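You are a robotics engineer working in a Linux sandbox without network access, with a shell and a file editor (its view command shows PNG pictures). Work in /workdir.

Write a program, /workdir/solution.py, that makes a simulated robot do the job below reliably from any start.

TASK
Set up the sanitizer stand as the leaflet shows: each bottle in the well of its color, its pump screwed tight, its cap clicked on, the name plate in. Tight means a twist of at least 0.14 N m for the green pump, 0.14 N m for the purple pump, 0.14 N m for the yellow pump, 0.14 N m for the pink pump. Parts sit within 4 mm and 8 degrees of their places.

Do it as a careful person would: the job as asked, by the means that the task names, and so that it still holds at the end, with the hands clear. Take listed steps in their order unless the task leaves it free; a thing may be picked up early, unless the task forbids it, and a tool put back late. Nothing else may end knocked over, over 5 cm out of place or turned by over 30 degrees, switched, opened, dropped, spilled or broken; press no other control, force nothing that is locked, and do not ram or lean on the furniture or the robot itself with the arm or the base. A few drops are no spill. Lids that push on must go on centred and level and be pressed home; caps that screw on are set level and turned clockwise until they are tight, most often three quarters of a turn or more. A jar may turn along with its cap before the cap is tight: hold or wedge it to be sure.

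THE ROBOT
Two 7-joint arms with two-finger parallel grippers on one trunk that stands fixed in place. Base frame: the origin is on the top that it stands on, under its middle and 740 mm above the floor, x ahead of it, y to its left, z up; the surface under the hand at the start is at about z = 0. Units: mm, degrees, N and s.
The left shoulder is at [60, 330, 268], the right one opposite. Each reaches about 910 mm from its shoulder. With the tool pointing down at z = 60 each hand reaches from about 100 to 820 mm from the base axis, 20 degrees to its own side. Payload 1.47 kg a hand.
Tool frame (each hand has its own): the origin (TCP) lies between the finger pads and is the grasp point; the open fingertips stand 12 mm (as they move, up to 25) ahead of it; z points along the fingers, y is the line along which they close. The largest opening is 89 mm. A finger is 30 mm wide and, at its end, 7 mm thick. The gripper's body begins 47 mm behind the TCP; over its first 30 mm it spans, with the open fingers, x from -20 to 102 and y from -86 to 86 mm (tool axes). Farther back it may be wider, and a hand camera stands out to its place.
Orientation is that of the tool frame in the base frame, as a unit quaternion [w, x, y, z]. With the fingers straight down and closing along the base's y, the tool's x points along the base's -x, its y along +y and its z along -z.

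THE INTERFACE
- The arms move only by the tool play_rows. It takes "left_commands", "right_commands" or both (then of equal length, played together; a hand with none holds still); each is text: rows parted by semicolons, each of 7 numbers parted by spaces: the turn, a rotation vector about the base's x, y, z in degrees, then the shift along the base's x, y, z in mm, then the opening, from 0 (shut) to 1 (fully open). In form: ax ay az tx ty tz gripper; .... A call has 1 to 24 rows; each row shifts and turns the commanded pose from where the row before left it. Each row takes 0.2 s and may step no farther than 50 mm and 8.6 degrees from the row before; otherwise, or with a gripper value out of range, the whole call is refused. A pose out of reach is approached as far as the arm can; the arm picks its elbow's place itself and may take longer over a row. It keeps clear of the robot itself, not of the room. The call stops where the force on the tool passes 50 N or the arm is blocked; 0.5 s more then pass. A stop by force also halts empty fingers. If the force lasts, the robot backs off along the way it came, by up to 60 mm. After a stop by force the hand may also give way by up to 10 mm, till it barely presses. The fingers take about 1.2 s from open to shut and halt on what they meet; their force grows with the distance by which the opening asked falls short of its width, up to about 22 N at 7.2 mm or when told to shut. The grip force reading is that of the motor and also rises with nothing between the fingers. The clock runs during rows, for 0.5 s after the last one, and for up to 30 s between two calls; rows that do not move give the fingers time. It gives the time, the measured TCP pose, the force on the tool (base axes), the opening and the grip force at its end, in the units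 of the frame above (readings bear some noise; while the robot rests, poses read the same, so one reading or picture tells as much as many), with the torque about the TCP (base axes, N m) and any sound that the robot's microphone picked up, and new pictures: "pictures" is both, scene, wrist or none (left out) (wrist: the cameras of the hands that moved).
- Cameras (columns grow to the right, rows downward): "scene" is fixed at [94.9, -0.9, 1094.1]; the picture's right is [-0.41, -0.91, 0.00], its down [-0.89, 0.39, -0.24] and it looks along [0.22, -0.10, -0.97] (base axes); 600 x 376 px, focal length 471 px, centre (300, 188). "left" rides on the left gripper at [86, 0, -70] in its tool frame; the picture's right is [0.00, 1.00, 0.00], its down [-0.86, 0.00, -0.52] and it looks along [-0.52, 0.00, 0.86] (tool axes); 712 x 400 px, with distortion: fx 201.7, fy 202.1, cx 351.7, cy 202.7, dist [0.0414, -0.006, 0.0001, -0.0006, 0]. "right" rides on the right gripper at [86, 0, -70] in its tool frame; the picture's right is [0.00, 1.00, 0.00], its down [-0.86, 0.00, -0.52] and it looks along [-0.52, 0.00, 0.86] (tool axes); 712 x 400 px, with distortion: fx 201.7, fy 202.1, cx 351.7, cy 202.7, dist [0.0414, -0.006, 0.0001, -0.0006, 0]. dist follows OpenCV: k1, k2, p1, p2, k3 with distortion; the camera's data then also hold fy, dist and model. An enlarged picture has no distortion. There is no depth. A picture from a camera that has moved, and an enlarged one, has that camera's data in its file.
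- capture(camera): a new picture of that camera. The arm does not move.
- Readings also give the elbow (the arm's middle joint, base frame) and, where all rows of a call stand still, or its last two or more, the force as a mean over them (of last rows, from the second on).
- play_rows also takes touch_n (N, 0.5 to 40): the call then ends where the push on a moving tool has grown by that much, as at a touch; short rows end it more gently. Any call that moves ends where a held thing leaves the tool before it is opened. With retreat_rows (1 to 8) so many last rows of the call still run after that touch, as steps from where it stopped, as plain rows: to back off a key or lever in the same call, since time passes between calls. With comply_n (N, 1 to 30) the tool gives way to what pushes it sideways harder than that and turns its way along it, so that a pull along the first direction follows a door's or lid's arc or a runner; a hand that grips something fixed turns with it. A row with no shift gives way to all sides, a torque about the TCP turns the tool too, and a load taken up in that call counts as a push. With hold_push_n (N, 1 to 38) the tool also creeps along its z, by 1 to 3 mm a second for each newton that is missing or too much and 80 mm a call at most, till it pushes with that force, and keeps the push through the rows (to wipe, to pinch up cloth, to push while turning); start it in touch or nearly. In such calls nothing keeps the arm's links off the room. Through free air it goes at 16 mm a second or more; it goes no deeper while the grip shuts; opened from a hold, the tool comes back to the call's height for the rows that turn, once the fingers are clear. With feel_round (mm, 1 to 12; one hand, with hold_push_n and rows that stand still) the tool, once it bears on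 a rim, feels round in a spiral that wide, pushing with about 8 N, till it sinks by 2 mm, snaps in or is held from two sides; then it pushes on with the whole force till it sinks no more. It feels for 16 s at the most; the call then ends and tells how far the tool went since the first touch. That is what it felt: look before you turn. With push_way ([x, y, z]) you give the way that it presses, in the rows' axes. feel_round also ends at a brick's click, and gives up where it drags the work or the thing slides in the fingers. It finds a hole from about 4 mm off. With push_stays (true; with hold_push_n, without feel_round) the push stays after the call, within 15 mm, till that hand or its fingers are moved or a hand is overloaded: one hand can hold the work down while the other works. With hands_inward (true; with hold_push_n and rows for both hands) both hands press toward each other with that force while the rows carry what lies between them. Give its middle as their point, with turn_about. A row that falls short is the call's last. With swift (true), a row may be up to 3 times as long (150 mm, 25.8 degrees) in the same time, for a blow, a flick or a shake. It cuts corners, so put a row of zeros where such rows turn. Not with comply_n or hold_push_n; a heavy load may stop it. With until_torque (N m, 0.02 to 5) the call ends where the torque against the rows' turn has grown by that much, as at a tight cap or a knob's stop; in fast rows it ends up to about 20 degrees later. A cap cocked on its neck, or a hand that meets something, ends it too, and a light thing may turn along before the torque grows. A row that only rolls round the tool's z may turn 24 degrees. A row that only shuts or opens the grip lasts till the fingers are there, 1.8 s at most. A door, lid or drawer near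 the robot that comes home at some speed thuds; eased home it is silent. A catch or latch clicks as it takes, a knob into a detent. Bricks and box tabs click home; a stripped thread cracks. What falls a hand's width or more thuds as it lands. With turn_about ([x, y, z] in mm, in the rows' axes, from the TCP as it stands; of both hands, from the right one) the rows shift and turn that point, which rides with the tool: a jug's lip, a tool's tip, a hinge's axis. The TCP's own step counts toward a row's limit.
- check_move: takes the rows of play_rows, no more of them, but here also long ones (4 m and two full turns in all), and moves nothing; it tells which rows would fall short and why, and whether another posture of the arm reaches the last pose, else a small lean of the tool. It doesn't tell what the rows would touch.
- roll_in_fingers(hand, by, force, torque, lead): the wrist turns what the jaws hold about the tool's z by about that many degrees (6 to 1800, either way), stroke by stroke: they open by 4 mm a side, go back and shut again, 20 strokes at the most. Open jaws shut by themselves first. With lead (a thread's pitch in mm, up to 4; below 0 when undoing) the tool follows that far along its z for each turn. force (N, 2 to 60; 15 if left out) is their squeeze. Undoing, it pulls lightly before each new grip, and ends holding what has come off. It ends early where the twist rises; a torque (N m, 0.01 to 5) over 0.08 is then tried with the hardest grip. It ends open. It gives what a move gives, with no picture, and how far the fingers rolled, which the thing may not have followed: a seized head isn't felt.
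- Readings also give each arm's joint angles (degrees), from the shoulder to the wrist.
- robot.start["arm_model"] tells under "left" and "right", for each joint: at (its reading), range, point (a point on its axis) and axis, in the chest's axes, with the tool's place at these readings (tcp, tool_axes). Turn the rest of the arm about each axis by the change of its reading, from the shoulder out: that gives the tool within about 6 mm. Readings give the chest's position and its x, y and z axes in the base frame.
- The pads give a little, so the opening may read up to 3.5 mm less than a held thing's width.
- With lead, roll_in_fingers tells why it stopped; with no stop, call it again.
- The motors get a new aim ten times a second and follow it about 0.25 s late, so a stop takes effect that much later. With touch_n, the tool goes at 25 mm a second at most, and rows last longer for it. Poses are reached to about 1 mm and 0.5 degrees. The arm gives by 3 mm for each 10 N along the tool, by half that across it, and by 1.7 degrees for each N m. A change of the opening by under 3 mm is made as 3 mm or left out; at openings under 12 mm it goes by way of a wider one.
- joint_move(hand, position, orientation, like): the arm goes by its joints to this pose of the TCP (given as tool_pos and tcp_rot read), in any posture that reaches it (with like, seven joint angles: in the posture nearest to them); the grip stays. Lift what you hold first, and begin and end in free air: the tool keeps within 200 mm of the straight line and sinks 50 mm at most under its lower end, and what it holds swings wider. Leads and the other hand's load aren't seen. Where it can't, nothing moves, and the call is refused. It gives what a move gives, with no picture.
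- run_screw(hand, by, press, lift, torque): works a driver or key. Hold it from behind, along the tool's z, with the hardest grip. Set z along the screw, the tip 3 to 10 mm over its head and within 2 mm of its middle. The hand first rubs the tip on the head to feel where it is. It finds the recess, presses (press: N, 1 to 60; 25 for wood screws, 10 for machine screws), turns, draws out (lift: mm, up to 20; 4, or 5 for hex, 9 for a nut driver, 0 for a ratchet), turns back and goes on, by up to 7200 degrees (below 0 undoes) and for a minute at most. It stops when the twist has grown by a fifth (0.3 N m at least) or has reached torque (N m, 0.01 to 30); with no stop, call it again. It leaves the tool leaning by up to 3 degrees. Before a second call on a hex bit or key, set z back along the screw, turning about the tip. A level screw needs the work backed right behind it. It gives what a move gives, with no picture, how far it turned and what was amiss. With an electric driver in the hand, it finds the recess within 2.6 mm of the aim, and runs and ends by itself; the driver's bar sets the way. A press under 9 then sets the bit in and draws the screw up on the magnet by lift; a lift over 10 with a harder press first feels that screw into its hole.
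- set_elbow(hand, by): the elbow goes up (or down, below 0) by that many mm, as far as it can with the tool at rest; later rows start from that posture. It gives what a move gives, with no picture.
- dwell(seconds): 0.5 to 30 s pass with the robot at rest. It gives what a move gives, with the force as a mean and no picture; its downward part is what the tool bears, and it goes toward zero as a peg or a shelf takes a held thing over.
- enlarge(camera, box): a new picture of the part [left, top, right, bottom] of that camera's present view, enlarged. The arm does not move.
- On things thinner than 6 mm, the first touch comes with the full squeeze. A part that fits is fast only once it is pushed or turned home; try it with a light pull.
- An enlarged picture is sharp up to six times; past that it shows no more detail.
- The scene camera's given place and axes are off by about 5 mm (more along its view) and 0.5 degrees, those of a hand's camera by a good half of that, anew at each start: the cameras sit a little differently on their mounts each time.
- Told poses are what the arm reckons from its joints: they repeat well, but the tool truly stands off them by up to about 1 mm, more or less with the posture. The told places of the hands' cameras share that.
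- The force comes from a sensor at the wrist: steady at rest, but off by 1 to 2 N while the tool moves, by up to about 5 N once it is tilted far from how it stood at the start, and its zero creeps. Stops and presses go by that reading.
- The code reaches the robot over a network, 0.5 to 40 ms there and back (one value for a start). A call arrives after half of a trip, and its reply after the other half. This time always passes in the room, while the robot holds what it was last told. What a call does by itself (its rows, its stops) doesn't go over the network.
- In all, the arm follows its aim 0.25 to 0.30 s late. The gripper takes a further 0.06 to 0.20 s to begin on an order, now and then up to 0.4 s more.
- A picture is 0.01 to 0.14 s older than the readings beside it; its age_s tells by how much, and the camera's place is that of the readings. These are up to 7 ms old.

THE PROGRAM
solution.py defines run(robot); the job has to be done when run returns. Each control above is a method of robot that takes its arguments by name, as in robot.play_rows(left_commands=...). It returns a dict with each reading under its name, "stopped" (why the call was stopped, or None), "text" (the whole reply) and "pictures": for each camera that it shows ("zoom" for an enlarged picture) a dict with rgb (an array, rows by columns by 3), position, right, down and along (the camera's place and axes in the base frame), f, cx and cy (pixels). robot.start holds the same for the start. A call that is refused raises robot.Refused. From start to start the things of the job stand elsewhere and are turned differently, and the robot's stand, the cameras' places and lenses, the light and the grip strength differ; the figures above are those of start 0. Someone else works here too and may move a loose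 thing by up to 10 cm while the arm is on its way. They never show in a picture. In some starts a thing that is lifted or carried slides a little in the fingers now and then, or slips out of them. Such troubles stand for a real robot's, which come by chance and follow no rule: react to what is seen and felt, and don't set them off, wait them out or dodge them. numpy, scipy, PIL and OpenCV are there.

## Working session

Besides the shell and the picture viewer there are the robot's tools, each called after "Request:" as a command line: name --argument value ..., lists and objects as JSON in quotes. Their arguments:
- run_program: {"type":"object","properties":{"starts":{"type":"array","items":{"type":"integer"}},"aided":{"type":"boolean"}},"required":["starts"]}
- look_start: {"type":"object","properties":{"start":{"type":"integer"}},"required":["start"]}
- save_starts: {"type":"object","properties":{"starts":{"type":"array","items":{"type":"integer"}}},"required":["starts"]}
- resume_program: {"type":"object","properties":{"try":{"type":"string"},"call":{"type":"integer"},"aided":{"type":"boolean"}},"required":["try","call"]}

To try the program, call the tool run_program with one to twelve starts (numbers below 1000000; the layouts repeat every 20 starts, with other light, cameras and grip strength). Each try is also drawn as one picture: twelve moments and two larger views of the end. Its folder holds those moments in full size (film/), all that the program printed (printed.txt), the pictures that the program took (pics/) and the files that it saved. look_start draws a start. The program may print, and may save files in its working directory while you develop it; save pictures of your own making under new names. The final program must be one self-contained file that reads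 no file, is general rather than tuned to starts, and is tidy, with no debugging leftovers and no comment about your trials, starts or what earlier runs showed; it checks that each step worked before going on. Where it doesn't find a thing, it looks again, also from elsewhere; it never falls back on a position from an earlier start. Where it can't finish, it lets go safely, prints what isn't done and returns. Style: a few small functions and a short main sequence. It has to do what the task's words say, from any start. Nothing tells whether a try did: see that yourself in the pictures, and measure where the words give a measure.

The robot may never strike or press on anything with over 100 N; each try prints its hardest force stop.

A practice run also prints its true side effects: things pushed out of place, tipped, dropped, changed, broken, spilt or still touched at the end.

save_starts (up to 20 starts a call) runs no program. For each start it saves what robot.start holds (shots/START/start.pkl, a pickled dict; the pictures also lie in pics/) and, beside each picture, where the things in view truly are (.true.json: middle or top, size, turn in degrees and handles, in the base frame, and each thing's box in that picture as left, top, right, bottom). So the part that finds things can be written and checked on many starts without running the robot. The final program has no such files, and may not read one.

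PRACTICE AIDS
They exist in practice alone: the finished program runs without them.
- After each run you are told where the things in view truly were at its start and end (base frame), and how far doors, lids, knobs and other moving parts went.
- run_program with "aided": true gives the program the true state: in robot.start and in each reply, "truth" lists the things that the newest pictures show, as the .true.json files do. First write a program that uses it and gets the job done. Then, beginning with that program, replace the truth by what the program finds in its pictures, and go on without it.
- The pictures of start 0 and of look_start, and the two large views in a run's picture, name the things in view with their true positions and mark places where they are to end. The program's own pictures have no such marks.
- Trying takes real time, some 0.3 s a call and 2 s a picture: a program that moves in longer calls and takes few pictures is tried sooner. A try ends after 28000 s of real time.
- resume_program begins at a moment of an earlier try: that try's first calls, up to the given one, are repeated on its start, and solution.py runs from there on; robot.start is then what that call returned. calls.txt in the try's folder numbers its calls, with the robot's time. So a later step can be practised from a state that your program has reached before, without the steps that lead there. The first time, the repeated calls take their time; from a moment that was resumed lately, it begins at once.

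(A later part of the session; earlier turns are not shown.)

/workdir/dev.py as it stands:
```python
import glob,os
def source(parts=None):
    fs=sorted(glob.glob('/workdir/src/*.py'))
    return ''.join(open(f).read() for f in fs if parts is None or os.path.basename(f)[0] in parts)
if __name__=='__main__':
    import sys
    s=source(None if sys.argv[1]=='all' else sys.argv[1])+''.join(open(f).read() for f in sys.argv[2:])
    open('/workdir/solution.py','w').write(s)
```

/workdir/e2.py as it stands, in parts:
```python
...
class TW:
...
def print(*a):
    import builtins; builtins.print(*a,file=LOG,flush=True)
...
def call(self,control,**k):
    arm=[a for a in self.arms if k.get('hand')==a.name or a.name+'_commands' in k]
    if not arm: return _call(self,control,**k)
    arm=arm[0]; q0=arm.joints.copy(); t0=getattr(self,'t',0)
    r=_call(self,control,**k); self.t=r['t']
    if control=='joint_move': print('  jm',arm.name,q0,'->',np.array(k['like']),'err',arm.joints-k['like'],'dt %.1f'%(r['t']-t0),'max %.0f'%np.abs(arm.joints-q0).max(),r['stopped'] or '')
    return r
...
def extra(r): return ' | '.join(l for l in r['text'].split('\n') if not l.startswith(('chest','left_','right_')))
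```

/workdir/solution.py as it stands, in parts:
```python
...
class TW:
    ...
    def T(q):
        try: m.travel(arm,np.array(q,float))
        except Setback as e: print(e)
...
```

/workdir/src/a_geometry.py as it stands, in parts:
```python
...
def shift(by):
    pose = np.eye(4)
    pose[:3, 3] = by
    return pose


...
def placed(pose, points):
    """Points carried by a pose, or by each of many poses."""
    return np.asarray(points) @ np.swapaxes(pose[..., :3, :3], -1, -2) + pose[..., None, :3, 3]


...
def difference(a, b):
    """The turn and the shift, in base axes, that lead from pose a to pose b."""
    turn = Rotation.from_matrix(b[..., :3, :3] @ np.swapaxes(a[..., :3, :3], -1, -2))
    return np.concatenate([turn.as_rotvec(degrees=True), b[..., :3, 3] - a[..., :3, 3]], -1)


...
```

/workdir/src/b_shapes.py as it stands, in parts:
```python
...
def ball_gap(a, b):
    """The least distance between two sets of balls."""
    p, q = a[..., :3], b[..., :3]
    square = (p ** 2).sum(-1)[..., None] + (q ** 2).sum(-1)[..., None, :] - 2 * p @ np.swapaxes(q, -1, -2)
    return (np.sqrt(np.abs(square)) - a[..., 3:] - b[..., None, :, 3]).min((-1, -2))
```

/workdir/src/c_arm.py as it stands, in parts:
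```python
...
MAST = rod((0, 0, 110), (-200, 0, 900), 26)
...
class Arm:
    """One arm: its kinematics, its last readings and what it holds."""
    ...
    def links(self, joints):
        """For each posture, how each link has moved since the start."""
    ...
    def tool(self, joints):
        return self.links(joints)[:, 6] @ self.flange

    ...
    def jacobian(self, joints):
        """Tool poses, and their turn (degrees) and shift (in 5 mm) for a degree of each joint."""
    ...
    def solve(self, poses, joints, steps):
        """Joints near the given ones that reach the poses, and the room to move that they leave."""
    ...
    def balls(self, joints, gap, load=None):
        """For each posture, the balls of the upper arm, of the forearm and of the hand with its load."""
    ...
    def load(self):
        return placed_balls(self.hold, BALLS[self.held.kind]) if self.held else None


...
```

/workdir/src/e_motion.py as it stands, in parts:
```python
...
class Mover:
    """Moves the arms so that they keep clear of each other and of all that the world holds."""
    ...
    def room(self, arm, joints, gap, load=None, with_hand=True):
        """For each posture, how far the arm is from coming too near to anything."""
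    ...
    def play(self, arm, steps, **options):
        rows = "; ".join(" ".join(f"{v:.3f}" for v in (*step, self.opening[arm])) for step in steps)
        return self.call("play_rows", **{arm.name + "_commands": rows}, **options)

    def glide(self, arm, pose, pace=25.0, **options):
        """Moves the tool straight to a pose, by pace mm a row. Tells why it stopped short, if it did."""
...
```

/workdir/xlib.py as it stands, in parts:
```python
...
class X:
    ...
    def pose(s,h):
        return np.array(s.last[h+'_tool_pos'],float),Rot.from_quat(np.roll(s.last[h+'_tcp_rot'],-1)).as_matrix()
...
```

```bash
cd /workdir; cat runs/006*/log.txt | tr -s ' '
```

```text
 jm right [ 46.5 -21. -10.7 120.6 -3.8 80. -142.9] -> [ 21.9 -21.8 15.4 131.1 15.4 88.9 -54.9] err [ 1.1 0.1 -1. 0. -0.1 -0.2 0.4] dt 6.2 max 88 
 jm right [ 23. -21.7 14.4 131.1 15.3 88.7 -54.5] -> [-58.5 -56.2 23.3 139.2 13.6 100.3 135.8] err [ 0.1 0. -0.2 0. 0. -0.1 0. ] dt 4.5 max 190 
 jm right [-58.4 -56.2 23.1 139.2 13.6 100.2 135.8] -> [-44.7 -36.6 62.4 126.8 7.3 104. 107.2] err [-0.8 -0.5 0.6 -0.2 0.2 0.3 -0.6] dt 2.2 max 40 
 jm right [-45.5 -37.1 63. 126.6 7.5 104.3 106.6] -> [ -7. 108.2 160.9 130.4 -33. 145.8 -31.7] err [-39.8 -68.5 -46. 0.6 16.8 -31.4 24.6] dt 3.8 max 114 stopped (right hand): the arm was blocked; the commanded pose is now the measured one
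stopped (right hand): the arm was blocked; the commanded pose is now the measured one
 jm left [ 47.7 -31.4 -27.2 132.4 -14.2 76.5 -152.6] -> [ 9.6 -23.3 -19.8 119.6 -24. 100.3 -72.3] err [ 0.1 -0.1 0. -0. -0.1 0.1 0.3] dt 2.3 max 81 
rows: change [ -1.8 7.4 -3.1 16.3 -4.1 -19.9 7.2] vs predicted [-0.4 0.3 0.2 0. 0.2 -0.4 -0.6] [-0.2 -0. -0.4 0.5 0.5 -1.2]
back [-0.9 0.1 0.7 0.2 0.1 -0.2 -0.5]
 jm left [ 8.8 -23.3 -19.1 119.8 -24. 100.2 -72.5] -> [-44.5 -49.7 8.4 137.2 11. 85.7 34.6] err [ 0.2 -0.1 -0. 0.2 -0.2 -0.3 0.2] dt 2.8 max 107 
rows: change [ 1.5 12.2 0.8 14.4 2.7 -24.6 -4.6] vs predicted [ 0.8 0. -0.9 -0.1 -0.5 0.2 0.5] [-0.1 -0. 0.2 -0.9 -0. 0.4]
back [ 0.5 0.4 -0.5 -0.3 0. 0.2 -0.2]
 jm left [-43.8 -49.4 7.9 137.1 10.8 85.6 34.6] -> [-37. -17.7 19.7 110. 0.8 91.7 23.4] err [ 0.4 0.2 -0.3 -0.1 -0.1 0.1 0.2] dt 1.4 max 32 
rows: change [ -1.7 5.7 -3.3 16.5 8.2 -21.4 8.1] vs predicted [ 1.1 0. -0.9 -0. -0.5 -0.1 0.4] [ 0.2 0.1 0.1 -0.2 0.8 0.1]
back [ 2.2 0.1 -1.8 0.2 -0.4 -0.3 0.4]
 jm left [-34.4 -17.4 17.6 110.1 0.3 91.5 24. ] -> [-63.3 -45.4 27.1 131.3 30.7 99.8 51.4] err [ 2.2 0.5 -1.1 0.2 -0.9 -1. 1.4] dt 1.4 max 30 
rows: change [ 2.4 3.6 5.5 19.7 9.9 -16.8 -6.3] vs predicted [ 0.4 0.9 -0.3 -0.2 -0.5 -0.2 0.2] [-0.2 0.4 -0.3 -0.3 0.1 -0.9]
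back [ 0.1 -0.1 -0.3 0.2 0.4 -0.2 -0.3]
 jm left [-61. -45. 25.7 131.7 30.2 98.6 52.5] -> [-51.8 -24.1 33.3 109.8 0.8 97. 8.4] err [ 2.5 1. -1.6 -0.3 -0.9 0.2 1. ] dt 1.7 max 43 
rows: change [ 1.3 -0.7 -0.8 21.2 5. -11.1 -2.9] vs predicted [-0.4 -0.2 0.4 0.1 0.1 -0.1 0.1] [ 0.3 -0.1 0.1 -0.2 -0.4 -0.1]
back [-0.4 -0.2 0.1 -0.1 0.1 0.2 -0.3]
 jm left [-49.7 -23.3 31.8 109.4 0. 97.4 9.1] -> [ 56.3 -61.8 -31.5 122.8 -24.5 125.5 -98.5] err [ 0.6 -0.1 -0.2 -0.1 -0. 0.1 0.3] dt 2.9 max 107 
rows: change [ -4.7 -13.5 -3.6 28.3 -16.6 -20.8 6.6] vs predicted [-0.2 0. 0.3 0.1 0. -0.1 0.1] [ 0.3 -0.3 0.1 -0.7 -0.4 0.4]
back [-0.7 0.4 0.2 0.1 0. -0.4 -0.3]
 jm left [ 56.2 -61.5 -31.5 122.8 -24.5 125.2 -98.5] -> [ 55.1 -75.4 -34.1 138.2 -37.2 100.5 -10.4] err [-3.4 2.1 0.3 0.4 1.7 -2.2 -2.2] dt 2.5 max 86 
rows: change [ -9. -12.3 -8.4 23.5 -2.9 -5.8 3.7] vs predicted [-0.1 0. 0.3 0.1 0.2 -0.1 -0.5] [ 0.1 -0. -0.5 -1. -0.5 0.3]
back [ 0.2 0.2 -0.1 -0.1 -0.1 -0.1 -0.1]
 jm left [ 51.9 -73.1 -33.9 138.5 -35.6 98.2 -12.7] -> [ 55.5 -78.3 -28.9 134.5 -39.5 121.7 93.1] err [-5.5 3. 0.1 0.6 1.3 -3.6 -4. ] dt 2.8 max 102 
rows: change [ 2.3 -1.8 -9.9 22.9 -7.3 -18.7 10.5] vs predicted [-0.1 0.2 -0. -0. 0.1 -0.2 -0.3] [-0.2 0.2 -0.2 0. -0.7 -0.5]
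back [-0.4 0. 0. -0.1 0.2 -0.3 -0.6]
 jm left [ 49.6 -75.3 -28.8 135. -38. 117.8 88.5] -> [ 85. -77.9 -36.4 123.1 -40.4 110.2 -82.7] err [-2.7 2.2 -0.5 0.2 1.5 -1.9 -2.1] dt 4.2 max 173 
rows: change [ -1.6 -2.3 -11.5 19.7 -3.2 -8.7 10. ] vs predicted [-0.1 -0.2 -0.1 0.2 -0.1 -0.2 -0.2] [-0.3 -0.1 -0.1 -0. 0. -0.7]
back [-0.3 0.5 -0.2 -0.1 0.2 -0.2 -0.5]
 jm left [ 82. -75.2 -37.1 123.2 -38.7 108.1 -85.3] -> [-38.6 -60.2 19.5 139.9 21.4 97.6 20.9] err [ 0.5 -0. -0.2 0.2 -0.1 -0.3 0.3] dt 3.1 max 120 
rows: change [ 4.5 -19.9 0.3 29.1 4.7 -12.6 -1.7] vs predicted [ 0.3 1. -0.2 -0.3 -0.5 -0.4 0.2] [ 0.1 0.5 -0.2 0.3 0.7 0.2]
back [ 0.4 0. -0.4 0.1 -0.1 -0.1 0.2]
 jm left [-37.7 -60.2 18.9 140.2 21.2 97.2 21.4] -> [-60.4 -51.4 39.9 133.7 10.2 70.5 43.5] err [ 0.7 1.2 -0.3 -0.5 -1.1 0.4 0.9] dt 1.3 max 26 
rows: change [ 8.8 -5.4 6.4 28.8 6.5 -31.2 3.1] vs predicted [ 0.9 0.3 -0.7 0.4 -1.3 -0.6 1.2] [ 0.1 -0.4 0. 0. -0.1 0.2]
back [ 1.4 0. -0.8 0.9 -0.8 -1. 0.5]
 jm left [-58.3 -50.2 38.8 134.1 8.3 69.9 44.9] -> [-107.7 -45.1 53.4 104.6 29.5 111.8 123.2] err [ 2.3 2.1 -0.2 0.3 -1.3 -1.3 1.9] dt 2.4 max 80 
rows: change [ 2.6 -5.8 1.7 26.1 16.4 -14.7 1.1] vs predicted [-0. -0.3 0.1 0.1 0.1 0.1 0.1] [ 0.2 0.1 0.3 -0.6 0. -0.5]
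back [-0.1 0.3 0.3 -0.3 -0.3 0.3 -0.1]
```

```bash
cd /workdir; cat > e4.py <<'E'
def run(robot):
    w=TW(robot.start['truth']); m=Mover(robot,w); arm=m.arms[0]
    rng=np.random.default_rng(1); D=[]; v=np.zeros(7)
    for i in range(330):
        q0=arm.joints.copy()
        for k in range(300):
            if k or rng.random()<.3: v=rng.normal(0,1,7); v*=30/np.abs(v).max()
            q=np.clip(q0+v,*(arm.limits+[[6],[-6]])); T=arm.tool(q[None])[0]
            if np.abs(q-q0).max()>10 and 230<T[2,3]<520 and T[2,2]<0.1 and 60<T[0,3]<520 and -200<T[1,3]<600 and m.room(arm,np.linspace(q0,q,6)[1:],arm.gap).min()>0 and arm.solve(T[None],q[None],1)[1][0]>-1.5: break
        try: r=m.call("joint_move", hand=arm.name, position=T[:3,3].tolist(),orientation=np.roll(Rotation.from_matrix(T[:3, :3]).as_quat(), 1).tolist(), like=q.tolist()); s=r['stopped']
        except Setback as e: s=str(e); print(s)
        D.append((q0,q,arm.joints.copy(),s,m.t))
    pickle.dump(D,open('D.pkl','wb'))
E
python3 dev.py abce e2.py e4.py; cat > /tmp/an.py <<'E'
import sys,glob,pickle; sys.path.insert(0,'/workdir')
import dev; exec(dev.source('abce'))
np.set_printoptions(precision=0,suppress=True,linewidth=200)
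st=pickle.load(open('shots/9/start.pkl','rb')); arm=Arm('left',st)
D=pickle.load(open(sorted(glob.glob('runs/*/D.pkl'))[-1],'rb')); F=[]
for q0,q,q1,s,t in D:
    u,f,h=arm.balls(q[None],88); lim=np.minimum(q-arm.limits[0],arm.limits[1]-q); el=placed(arm.links(q[None])[0,3],arm.points[3:4])[0]
    F.append([np.abs(q1-q).max(),lim.min(),lim.argmin()+1,ball_gap(np.concatenate([u,f,h],1),MAST)[0],ball_gap(h,u)[0],ball_gap(f[:,-12:],u)[0],ball_gap(h,f[:,:-13])[0],*el,arm.solve(arm.tool(q[None]),q[None],1)[1][0]])
F=np.array(F)
for i in np.argsort(-F[:,0])[:36]: print(F[i].astype(int),D[i][1].astype(int),(D[i][3] or '')[20:100])
print(np.percentile(F[:,0],[50,75,90])); ok=F[:,0]<5; print(np.percentile(F[ok],[0,2,5],axis=0))
E
```

```text
(no output)
```

Request:
run_program --starts '[9]' --aided true

```text
start 9: the program ran to its end; ended at 459 s after 330 calls; force stops 0; side effects: none; picture: runs/007_start9/film.png
truly, at the start (base frame, mm): sanitizer stand middle [332.0, -192.0, 21.0], turned -96.0 degrees; aloe bottle middle [155.0, -96.0, 53.0], turned 95.0 degrees; lavender bottle middle [294.0, 87.0, 57.0], turned 99.0 degrees; lemon bottle middle [454.0, 104.0, 57.0], turned -115.0 degrees; rose bottle middle [447.0, -209.0, 53.0], turned 86.0 degrees; name plate middle [253.0, 100.0, 26.0], turned -90.0 degrees; green pump middle [343.0, -715.0, 16.0], turned -106.0 degrees; green dust cap middle [142.0, -406.0, 18.0], turned 39.0 degrees; purple pump middle [185.0, -615.0, 18.0], turned 62.0 degrees; purple dust cap middle [449.0, -494.0, 22.0], turned 59.0 degrees; yellow pump middle [356.0, -454.0, 18.0], turned -66.0 degrees; yellow dust cap middle [226.0, -345.0, 18.0], turned 159.0 degrees; pink pump middle [491.0, -585.0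, 18.0], turned -114.0 degrees; pink dust cap middle [232.0, -131.0, 18.0], turned 173.0 degrees; parts tray middle [363.0, 100.0, 8.0], turned -90.0 degrees; sanitizer leaflet middle [633.0, -205.0, 133.0], turned -90.0 degrees
truly, at the end (base frame, mm): sanitizer stand middle [332.0, -192.0, 21.0], turned -96.0 degrees; aloe bottle middle [155.0, -96.0, 53.0], turned 95.0 degrees; lavender bottle middle [294.0, 87.0, 57.0], turned 99.0 degrees; lemon bottle middle [454.0, 104.0, 57.0], turned -115.0 degrees; rose bottle middle [447.0, -209.0, 53.0], turned 86.0 degrees; name plate middle [253.0, 100.0, 26.0], turned -90.0 degrees; green pump middle [343.0, -715.0, 16.0], turned -106.0 degrees; green dust cap middle [142.0, -406.0, 18.0], turned 39.0 degrees; purple pump middle [185.0, -615.0, 18.0], turned 62.0 degrees; purple dust cap middle [449.0, -494.0, 22.0], turned 59.0 degrees; yellow pump middle [356.0, -454.0, 18.0], turned -66.0 degrees; yellow dust cap middle [226.0, -345.0, 18.0], turned 159.0 degrees; pink pump middle [491.0, -585.0, 18.0], turned -114.0 degrees; pink dust cap middle [232.0, -131.0, 18.0], turned 173.0 degrees; parts tray middle [363.0, 100.0, 8.0], turned -90.0 degrees; dusting rag middle [579.0, 665.0, 12.0], its own corners [[501.0, 693.0, 5.0], [501.0, 628.0, 1.0], [639.0, 556.0, 1.0], [694.0, 681.0, 2.0]], 32% lying open
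```

```bash
cd /workdir; python3 /tmp/an.py | tr -s ' '
```

```text
[207 6 5 198 162 211 31 -85 562 385 -1] [ 52 -75 -27 109 169 -89 -116] 
[188 26 6 261 155 93 67 -31 452 523 19] [-140 37 137 153 -106 -68 133] 
[188 40 2 201 179 244 85 -96 552 390 33] [ 54 -75 0 134 -35 102 79] 
[ 180 14 7 160 136 255 92 -235 362 282 7] [ 0 -94 -43 125 4 110 -160] 
[ 149 6 5 131 86 142 87 -222 268 340 -1] [-18 -83 -36 140 169 -56 -62] 
[ 95 6 1 261 68 168 23 348 277 217 -1] [-169 -110 3 142 65 156 71] 
[ 91 17 2 204 201 119 117 287 521 255 10] [-46 100 142 151 -71 46 48] 
[ 54 6 4 247 181 21 120 93 623 229 -1] [ 87 -101 -66 175 54 -22 -58] 
[ 54 6 2 69 45 55 94 200 72 216 -1] [-120 -110 -12 167 55 97 97] 
[ 42 34 4 111 209 157 110 -171 210 411 27] [-21 -70 28 146 -32 64 75] 
[ 42 6 4 177 174 46 82 -114 462 470 -1] [ 23 -48 -76 175 -41 -49 -8] 
[ 38 6 2 180 85 113 44 -182 495 219 0] [ 32 -109 -12 154 131 -82 -52] 
[ 32 12 2 241 151 93 99 271 534 224 5] [-51 105 136 153 -85 82 65] 
[ 30 6 5 197 -1 113 28 -68 519 458 -1] [ 51 -59 -19 145 169 -89 -96] ed: it found no way there; nothing moved
[ 30 6 5 197 -1 113 28 -68 519 458 -1] [ 51 -59 -19 145 169 -89 -96] ed: it found no way there; nothing moved
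[ 30 6 5 194 15 112 31 15 457 533 -1] [ 49 -28 -72 146 169 -89 -119] ed: it found no way there; nothing moved
[ 30 45 4 261 4 123 78 117 309 559 33] [-115 -2 124 135 0 121 106] ed: it found no way there; nothing moved
[ 30 45 4 261 4 123 78 117 309 559 33] [-115 -2 124 135 0 121 106] ed: it found no way there; nothing moved
[ 30 45 4 261 4 123 78 117 309 559 33] [-115 -2 124 135 0 121 106] ed: it found no way there; nothing moved
[ 30 20 6 165 158 286 28 320 217 359 13] [ 32 77 -123 73 -28 157 52] ed: it found no way there; nothing moved
[ 30 20 6 165 158 286 28 320 217 359 13] [ 32 77 -123 73 -28 157 52] ed: it found no way there; nothing moved
[ 30 20 6 165 158 286 28 320 217 359 13] [ 32 77 -123 73 -28 157 52] ed: it found no way there; nothing moved
[ 30 20 6 165 158 286 28 320 217 359 13] [ 32 77 -123 73 -28 157 52] ed: it found no way there; nothing moved
[ 30 56 6 135 292 334 90 155 215 525 12] [ 29 29 92 67 -56 121 -9] ed: it found no way there; nothing moved
[ 30 20 6 165 158 286 28 320 217 359 13] [ 32 77 -123 73 -28 157 52] ed: it found no way there; nothing moved
[ 30 12 1 169 1 137 66 94 298 561 5] [ 162 1 -128 146 10 122 -103] ed: it found no way there; nothing moved
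[ 30 12 7 192 17 157 34 31 349 563 5] [ -19 -12 -31 138 -9 140 -162] ed: it found no way there; nothing moved
[ 30 6 5 194 15 112 31 15 457 533 -1] [ 49 -28 -72 146 169 -89 -119] ed: it found no way there; nothing moved
[ 30 6 5 194 15 112 31 15 457 533 -1] [ 49 -28 -72 146 169 -89 -119] ed: it found no way there; nothing moved
[ 30 6 5 197 -1 113 28 -68 519 458 -1] [ 51 -59 -19 145 169 -89 -96] ed: it found no way there; nothing moved
[ 30 6 5 194 15 112 31 15 457 533 -1] [ 49 -28 -72 146 169 -89 -119] ed: it found no way there; nothing moved
[ 30 6 5 197 -1 113 28 -68 519 458 -1] [ 51 -59 -19 145 169 -89 -96] ed: it found no way there; nothing moved
[ 30 10 4 166 9 44 94 -231 391 274 3] [ 9 -98 -14 170 49 101 -148] ed: it found no way there; nothing moved
[ 30 6 4 176 112 16 136 -5 544 464 -1] [ 67 -57 -26 175 167 15 -50] ed: it found no way there; nothing moved
[ 30 6 4 97 71 32 81 -122 543 367 -1] [ 45 -79 -22 175 -102 -48 24] ed: it found no way there; nothing moved
[ 30 6 4 97 71 32 81 -122 543 367 -1] [ 45 -79 -22 175 -102 -48 24] ed: it found no way there; nothing moved
[ 2. 6. 30.]
[[ 0. 6. 1. 30. 15. 12. 8. -235. 44. 215. -1.]
 [ 0. 6. 2. 45. 30. 26. 19. -202. 112. 335. -1.]
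 [ 0. 6. 3. 61. 42. 34. 28. -185. 131. 376. -1.]]
```

```bash
cd /workdir; cat >> /tmp/an.py <<'E'
print('======')
seen=set()
oth=Arm('right',st); ob=np.vstack([b[0] for b in oth.balls(oth.joints[None],88)])
for i,(q0,q,q1,s,t) in enumerate(D):
    P=arm.tool(np.linspace(q0,q,15))[:,:3,3]; sink=min(P[0,2],P[-1,2])-P[:,2].min()
    u,f,h=arm.balls(q[None],88)
    if F[i,0]>9 and tuple(q.astype(int)) not in seen and (F[i,1]>11):
        seen.add(tuple(q.astype(int))); print(i,'R' if s else '',q0.astype(int),q.astype(int),q1.astype(int) if not s else '','lim,mast,hu',F[i,[1,3,4]].astype(int),'prev',F[i-1,[0,1,4]].astype(int),'sink',int(sink),'tcp',P[-1].astype(int),'minx',int((f[0,:,0]-f[0,:,3]).min()))
E
python3 /tmp/an.py | tr -s ' ' | sed -n '/======/,$p'
```

```text
======
35 [ 48 -83 -27 159 133 -32 -34] [ 47 -99 -17 158 127 -62 -36] [ 33 -93 -22 155 137 -52 -50] lim,mast,hu [ 16 192 96] prev [ 1 21 105] sink 0 tcp [286 425 344] minx -181
81 [-87 -15 160 128 -14 126 93] [-110 -8 151 111 -44 124 77] [-102 -9 142 111 -43 123 76] lim,mast,hu [ 23 261 144] prev [ 8 6 71] sink 0 tcp [376 274 346] minx 20
82 [-102 -9 142 111 -43 123 76] [-113 -5 145 81 -46 130 94] [-100 -6 130 82 -45 128 93] lim,mast,hu [ 29 261 200] prev [ 9 23 144] sink 0 tcp [418 295 493] minx 18
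83 [-100 -6 130 82 -45 128 93] [-115 0 128 112 -32 121 99] [-103 0 116 112 -32 121 99] lim,mast,hu [ 46 261 106] prev [ 14 29 200] sink 0 tcp [343 404 332] minx 10
87 R [-119 5 115 123 -30 111 133] [-115 -2 124 135 0 121 106] lim,mast,hu [ 45 261 4] prev [ 6 42 84] sink 0 tcp [182 316 236] minx 14
125 [-16 -40 17 149 -32 80 66] [-21 -70 28 146 -32 64 75] [ 20 -54 11 142 -58 92 98] lim,mast,hu [ 34 111 209] prev [ 0 31 171] sink 0 tcp [324 396 475] minx -236
130 [ 44 -46 27 142 -65 118 92] [ 54 -75 0 134 -35 102 79] [ 42 -46 0 117 150 -86 -103] lim,mast,hu [ 40 201 179] prev [ 4 38 198] sink 0 tcp [244 327 466] minx -146
167 R [ 15 21 72 71 -53 123 -39] [ 29 29 92 67 -56 121 -9] lim,mast,hu [ 56 135 292] prev [ 1 55 276] sink 0 tcp [ 181 -131 472] minx 7
173 [-11 43 121 107 -95 99 45] [-28 73 122 104 -80 85 63] [-36 60 115 105 -68 71 60] lim,mast,hu [ 44 208 324] prev [ 2 53 306] sink 0 tcp [486 -50 390] minx 186
177 [-36 75 149 152 -60 84 65] [-51 105 136 153 -85 82 65] [-76 80 133 155 -68 50 59] lim,mast,hu [ 12 241 151] prev [ 1 25 122] sink 0 tcp [314 41 350] minx 136
178 [-76 80 133 155 -68 50 59] [-46 100 142 151 -71 46 48] [-110 41 150 133 -118 -45 118] lim,mast,hu [ 17 204 201] prev [ 32 12 151] sink 0 tcp [186 10 511] minx 152
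179 [-110 41 150 133 -118 -45 118] [-140 37 137 153 -106 -68 133] [ -3 -68 -7 165 82 89 -21] lim,mast,hu [ 26 261 155] prev [ 91 17 201] sink 0 tcp [253 125 447] minx -88
208 R [ -11 -42 -23 108 -15 144 -164] [ -19 -12 -31 138 -9 140 -162] lim,mast,hu [ 12 192 17] prev [ 0 10 126] sink 0 tcp [ 76 413 331] minx -84
210 R [ -14 -64 -13 122 0 114 -153] [ -5 -69 7 152 -13 119 -154] lim,mast,hu [ 20 151 3] prev [ 3 18 140] sink 0 tcp [107 387 295] minx -247
219 [ -14 -64 -13 122 0 114 -153] [ 0 -94 -43 125 4 110 -160] [ -22 57 -128 112 -4 157 20] lim,mast,hu [ 14 160 136] prev [29 20 3] sink 0 tcp [ 87 462 439] minx -306
225 R [ 6 59 -103 103 -25 167 48] [ 32 77 -123 73 -28 157 52] lim,mast,hu [ 20 165 158] prev [ 0 10 97] sink 0 tcp [320 322 504] minx 183
231 [ -3 51 -124 115 -34 158 17] [ 15 68 -104 104 -19 144 -12] [ 18 54 -98 103 -16 149 6] lim,mast,hu [ 33 176 130] prev [ 1 19 91] sink 0 tcp [186 479 424] minx 198
241 [ 96 46 -131 141 -9 89 -25] [ 97 48 -116 111 -32 115 -17] [ 105 35 -116 110 -38 122 -8] lim,mast,hu [ 58 129 219] prev [ 2 39 140] sink 0 tcp [266 436 488] minx -9
244 R [ 139 15 -121 134 -5 121 -73] [ 162 1 -128 146 10 122 -103] lim,mast,hu [ 12 169 1] prev [ 6 28 55] sink 0 tcp [ 89 254 240] minx 3
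322 [-15 -77 63 147 47 66 79] [ 8 -85 52 164 30 36 63] [ 14 -79 47 165 15 33 74] lim,mast,hu [ 16 94 131] prev [ 2 34 130] sink 0 tcp [304 93 346] minx -282
```

```bash
cd /workdir
cat > e4.py <<'E'
def run(robot):
    w=TW(robot.start['truth']); m=Mover(robot,w); arm=m.arms[0]
    def el(q): return placed(arm.links(q[None])[0,3],arm.points[3:4])[0]
    def prof():
        out=[]
        for sg in(-1,1):
            q=arm.joints.copy(); n0=None; o=[]
            for i in range(8):
                for k in range(3):
                    n=np.linalg.svd(arm.jacobian(q[None])[1][0])[2][6]; n*=np.sign(n@n0) if n0 is not None else sg*np.sign(n[0]); n0=n
                    q=arm.solve(arm.pose[None],(q+5*n)[None],2)[0][0]
                o.append(el(q)[2])
            out+=(o[::-1]+[-el(arm.joints)[2]]) if sg<0 else o
        print('profile',np.array(out))
    def E(by):
        e0=el(arm.joints); t=getattr(m,'t',0); P=arm.pose
        try: r=m.call('set_elbow',hand='left',by=by)
        except Setback as e: print(e); return
        print(by,el(arm.joints)-e0,arm.joints,'dt %.1f'%(m.t-t),difference(P,arm.pose)[3:],extra(r)[8:])
    print(arm.joints); prof()
    for by in(1,2,5,-5,-20,20,10,100,100): E(by)
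    prof()
    for by in(-1,-3,-10,-30,200): E(by)
    prof()
    m.glide(arm,shift([60,0,30])@arm.pose); prof()
    for by in(100,-5,-20): E(by)
    m.glide(arm,shift([30,150,0])@arm.pose); prof()
    for by in(100,-5,-20): E(by)
    prof()
    r=m.play(arm,[[0,0,-24,0,0,0]]*8); print(r['text'])
    r=m.play(arm,[[0,0,8,-5,0,0]]*20); print(r['text'])
E
python3 dev.py abce e2.py e4.py
```

```text
(no output)
```

Request:
run_program --starts '[2]' --aided true

```text
start 2: the program ran to its end; ended at 32 s after 24 calls; force stops 0; side effects: none; picture: runs/008_start2/film.png
truly, at the start (base frame, mm): sanitizer stand middle [315.0, 112.0, 21.0], turned -89.0 degrees; aloe bottle middle [444.0, 119.0, 53.0], turned 171.0 degrees; lavender bottle middle [290.0, 504.0, 57.0], turned -149.0 degrees; lemon bottle middle [440.0, 426.0, 57.0], turned 68.0 degrees; rose bottle middle [154.0, 263.0, 53.0], turned 69.0 degrees; name plate middle [226.0, 417.0, 26.0], turned -92.0 degrees; green pump middle [437.0, -103.0, 18.0], turned 106.0 degrees; green dust cap middle [322.0, -424.0, 18.0], turned -117.0 degrees; purple pump middle [449.0, -192.0, 18.0], turned 45.0 degrees; purple dust cap middle [133.0, -134.0, 18.0], turned -91.0 degrees; yellow pump middle [453.0, -303.0, 18.0], turned -140.0 degrees; yellow dust cap middle [126.0, -235.0, 18.0], turned 24.0 degrees; pink pump middle [400.0, 1.0, 26.0], turned -80.0 degrees; pink dust cap middle [486.0, 2.0, 18.0], turned -6.0 degrees; parts tray middle [363.0, -210.0, 44.0], turned -90.0 degrees; parts tray middle [336.0, 413.0, 8.0], turned -92.0 degrees
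truly, at the end (base frame, mm): sanitizer stand middle [315.0, 112.0, 21.0], turned -89.0 degrees; aloe bottle middle [444.0, 119.0, 53.0], turned 171.0 degrees; lavender bottle middle [290.0, 504.0, 57.0], turned -149.0 degrees; lemon bottle middle [440.0, 426.0, 57.0], turned 68.0 degrees; rose bottle middle [154.0, 263.0, 53.0], turned 69.0 degrees; name plate middle [226.0, 417.0, 26.0], turned -92.0 degrees; green pump middle [437.0, -103.0, 18.0], turned 106.0 degrees; green dust cap middle [322.0, -424.0, 18.0], turned -117.0 degrees; purple pump middle [449.0, -192.0, 18.0], turned 45.0 degrees; purple dust cap middle [133.0, -134.0, 18.0], turned -91.0 degrees; yellow pump middle [453.0, -303.0, 18.0], turned -140.0 degrees; yellow dust cap middle [126.0, -235.0, 18.0], turned 24.0 degrees; pink pump middle [400.0, 1.0, 26.0], turned -80.0 degrees; pink dust cap middle [486.0, 2.0, 18.0], turned -6.0 degrees; parts tray middle [336.0, 413.0, 8.0], turned -92.0 degrees; parts tray middle [363.0, -210.0, 44.0], turned -90.0 degrees
```

```bash
cd /workdir; cat runs/008*/log.txt | tr -s ' ' | grep -v -e ^right -e ^chest
```

```text
[ 79.9 -46.3 -47.5 130.5 -32.4 85.7 -134.3]
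profile [ 550.9 552.6 552.6 550.8 547.1 540.7 530.8 516.2 -496.2 469.8 438.5 403.6 366.9 330.4 296. 265.2 239.3]
1 [0. 0. 0.] [ 79.9 -46.3 -47.5 130.5 -32.4 85.7 -134.3] dt 3.8 [ 0.1 -0.1 0. ] 
2 [0. 0. 0.] [ 79.9 -46.3 -47.5 130.5 -32.4 85.7 -134.3] dt 0.8 [0. 0. 0.] 
5 [0. 0. 0.] [ 79.9 -46.3 -47.5 130.5 -32.4 85.7 -134.3] dt 0.9 [0. 0. 0.] 
-5 [0. 0. 0.] [ 79.9 -46.3 -47.5 130.5 -32.4 85.7 -134.3] dt 0.8 [0. 0. 0.] 
-20 [ 17. 16.2 -15.7] [ 85.1 -50.6 -49.5 130. -36.1 88.7 -130.5] dt 0.9 [-0.1 0.1 0. ] 
20 [-17. -16.2 15.7] [ 79.9 -46.3 -47.5 130.5 -32.5 85.7 -134.2] dt 1.0 [ 0. 0. -0.1] 
10 [-8.2 -8.6 7. ] [ 77.1 -44.3 -46.2 130.7 -30.6 84.3 -136.1] dt 0.9 [0. 0.1 0. ] 
100 [ -66.5 -114.1 46.2] [ 35.3 -28.6 -17.4 132.5 -8.6 75.1 -157.7] dt 1.4 [-0.1 -0.1 0.1] | left hand out of reach, approached as far as the arm can: row 1
100 [ 0.3 0.3 -0. ] [ 35.5 -28.6 -17.5 132.5 -8.7 75.1 -157.7] dt 0.8 [ 0. -0.1 0.3] | left hand out of reach, approached as far as the arm can: row 1
profile [ 540. 540.9 542.6 545.5 549.5 552.1 552.9 552. -549.3 544.3 536.3 524.2 506.8 483.6 454.7 421.4 385.3]
-1 [0. 0. 0.] [ 35.5 -28.6 -17.5 132.5 -8.7 75.1 -157.7] dt 0.9 [0. 0. 0.] 
-3 [0. 0. 0.] [ 35.5 -28.6 -17.5 132.5 -8.7 75.1 -157.7] dt 0.9 [0. 0. 0.] 
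-10 [10.5 25.9 -5.2] [ 46.3 -30.7 -26. 132.3 -13.4 76.2 -153. ] dt 1.0 [0. 0.1 0.1] 
-30 [ 38.6 66.7 -26.7] [ 70.3 -40. -42.6 131.2 -26.2 81.5 -140.5] dt 1.1 [ 0. -0.1 -0.2] 
200 [ -57.3 -115.9 34.5] [ 25.1 -27.5 -9.2 132.7 -4.4 74.6 -161.7] dt 1.5 [-0.2 -0.2 -0.2] | left hand out of reach, approached as far as the arm can: row 1
profile [ 539.6 540. 540.8 542.5 545.6 549.5 552.1 552.9 -551.9 549.2 544.1 536. 523.8 506.3 482.8 453.8 420.4]
profile [ 553.3 554.5 556.5 559.1 561.7 563.4 564.3 564.4 -563.9 562.7 560.4 556.3 549.4 538.1 520.9 497.6 469. ]
100 [-1. 0.4 -0.1] [ 25.5 -16.2 -11.8 118.4 -3.4 77.5 -165. ] dt 0.9 [-0.5 -0.2 0. ] | left hand out of reach, approached as far as the arm can: row 1
-5 [0. 0. 0.] [ 25.5 -16.2 -11.8 118.4 -3.4 77.5 -165. ] dt 0.8 [0. 0. 0.] 
-20 [ 27.8 74.7 -14.8] [ 69. -24.9 -46.7 117.7 -18.2 80.5 -151.7] dt 1.5 [0.1 0. 0. ] 
profile [ 565.1 564.7 564.1 563.3 562.2 560.4 557.3 550.4 -537.8 518.4 493.3 463.7 430.9 396.9 363.1 331.3 302.7]
100 [ -5. -39. 14.9] [ 56.1 -20.7 -55.5 112.8 -17.3 79.7 -174.3] dt 1.0 [-0.3 -0.3 -0.4] | left hand out of reach, approached as far as the arm can: row 1
-5 [0.2 0. 0. ] [ 56.2 -20.7 -55.5 112.7 -17.3 79.7 -174.3] dt 0.9 [0.1 0.1 0.2] 
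-20 [ 4.1 35.6 -13.4] [ 66.9 -27.6 -61.6 112.1 -24.3 82.5 -168.3] dt 1.0 [ 0.2 -0.1 0.1] 
profile [ 565.2 564.8 564.2 563.5 562.3 560.7 557.8 551.4 -539.3 520.7 496.2 467. 434.5 400.5 366.6 334.5 305.5]
t: 27.8
left_tool_pos: [479.5, 398.0, 316.4]
left_tcp_rot: [0.001, 0.404, 0.915, -0.002]
left_ft_force: [-0.2, 0.1, 0.0]
left_ft_torque: [0.0, -0.03, -0.01]
left_finger_gap: 88.8
left_grasp_force: 0.0
left_joint angles: [133.6, -101.8, -26.7, 104.3, -87.2, 153.7, -175.1]
left_elbow: [282.0, 528.1, 254.0]
left hand out of reach, approached as far as the arm can: row 3 (row 3: joint 7 at its end (1 is at the shoulder); short by 2.0 mm and 24.0 degrees)
left joints allow a turn about the tool's z of: [0.0, -360.0]
t: 32.4
left_tool_pos: [379.7, 397.9, 316.6]
left_tcp_rot: [-0.002, 0.83, -0.557, 0.003]
left_ft_force: [-0.1, 0.1, 0.1]
left_ft_torque: [-0.03, -0.01, 0.0]
left_finger_gap: 88.8
left_grasp_force: 0.1
left_joint angles: [105.7, -93.9, -36.9, 121.2, -59.8, 135.7, -9.9]
left_elbow: [170.0, 605.9, 290.1]
left joints allow a turn about the tool's z of: [130.0, -250.0]
```

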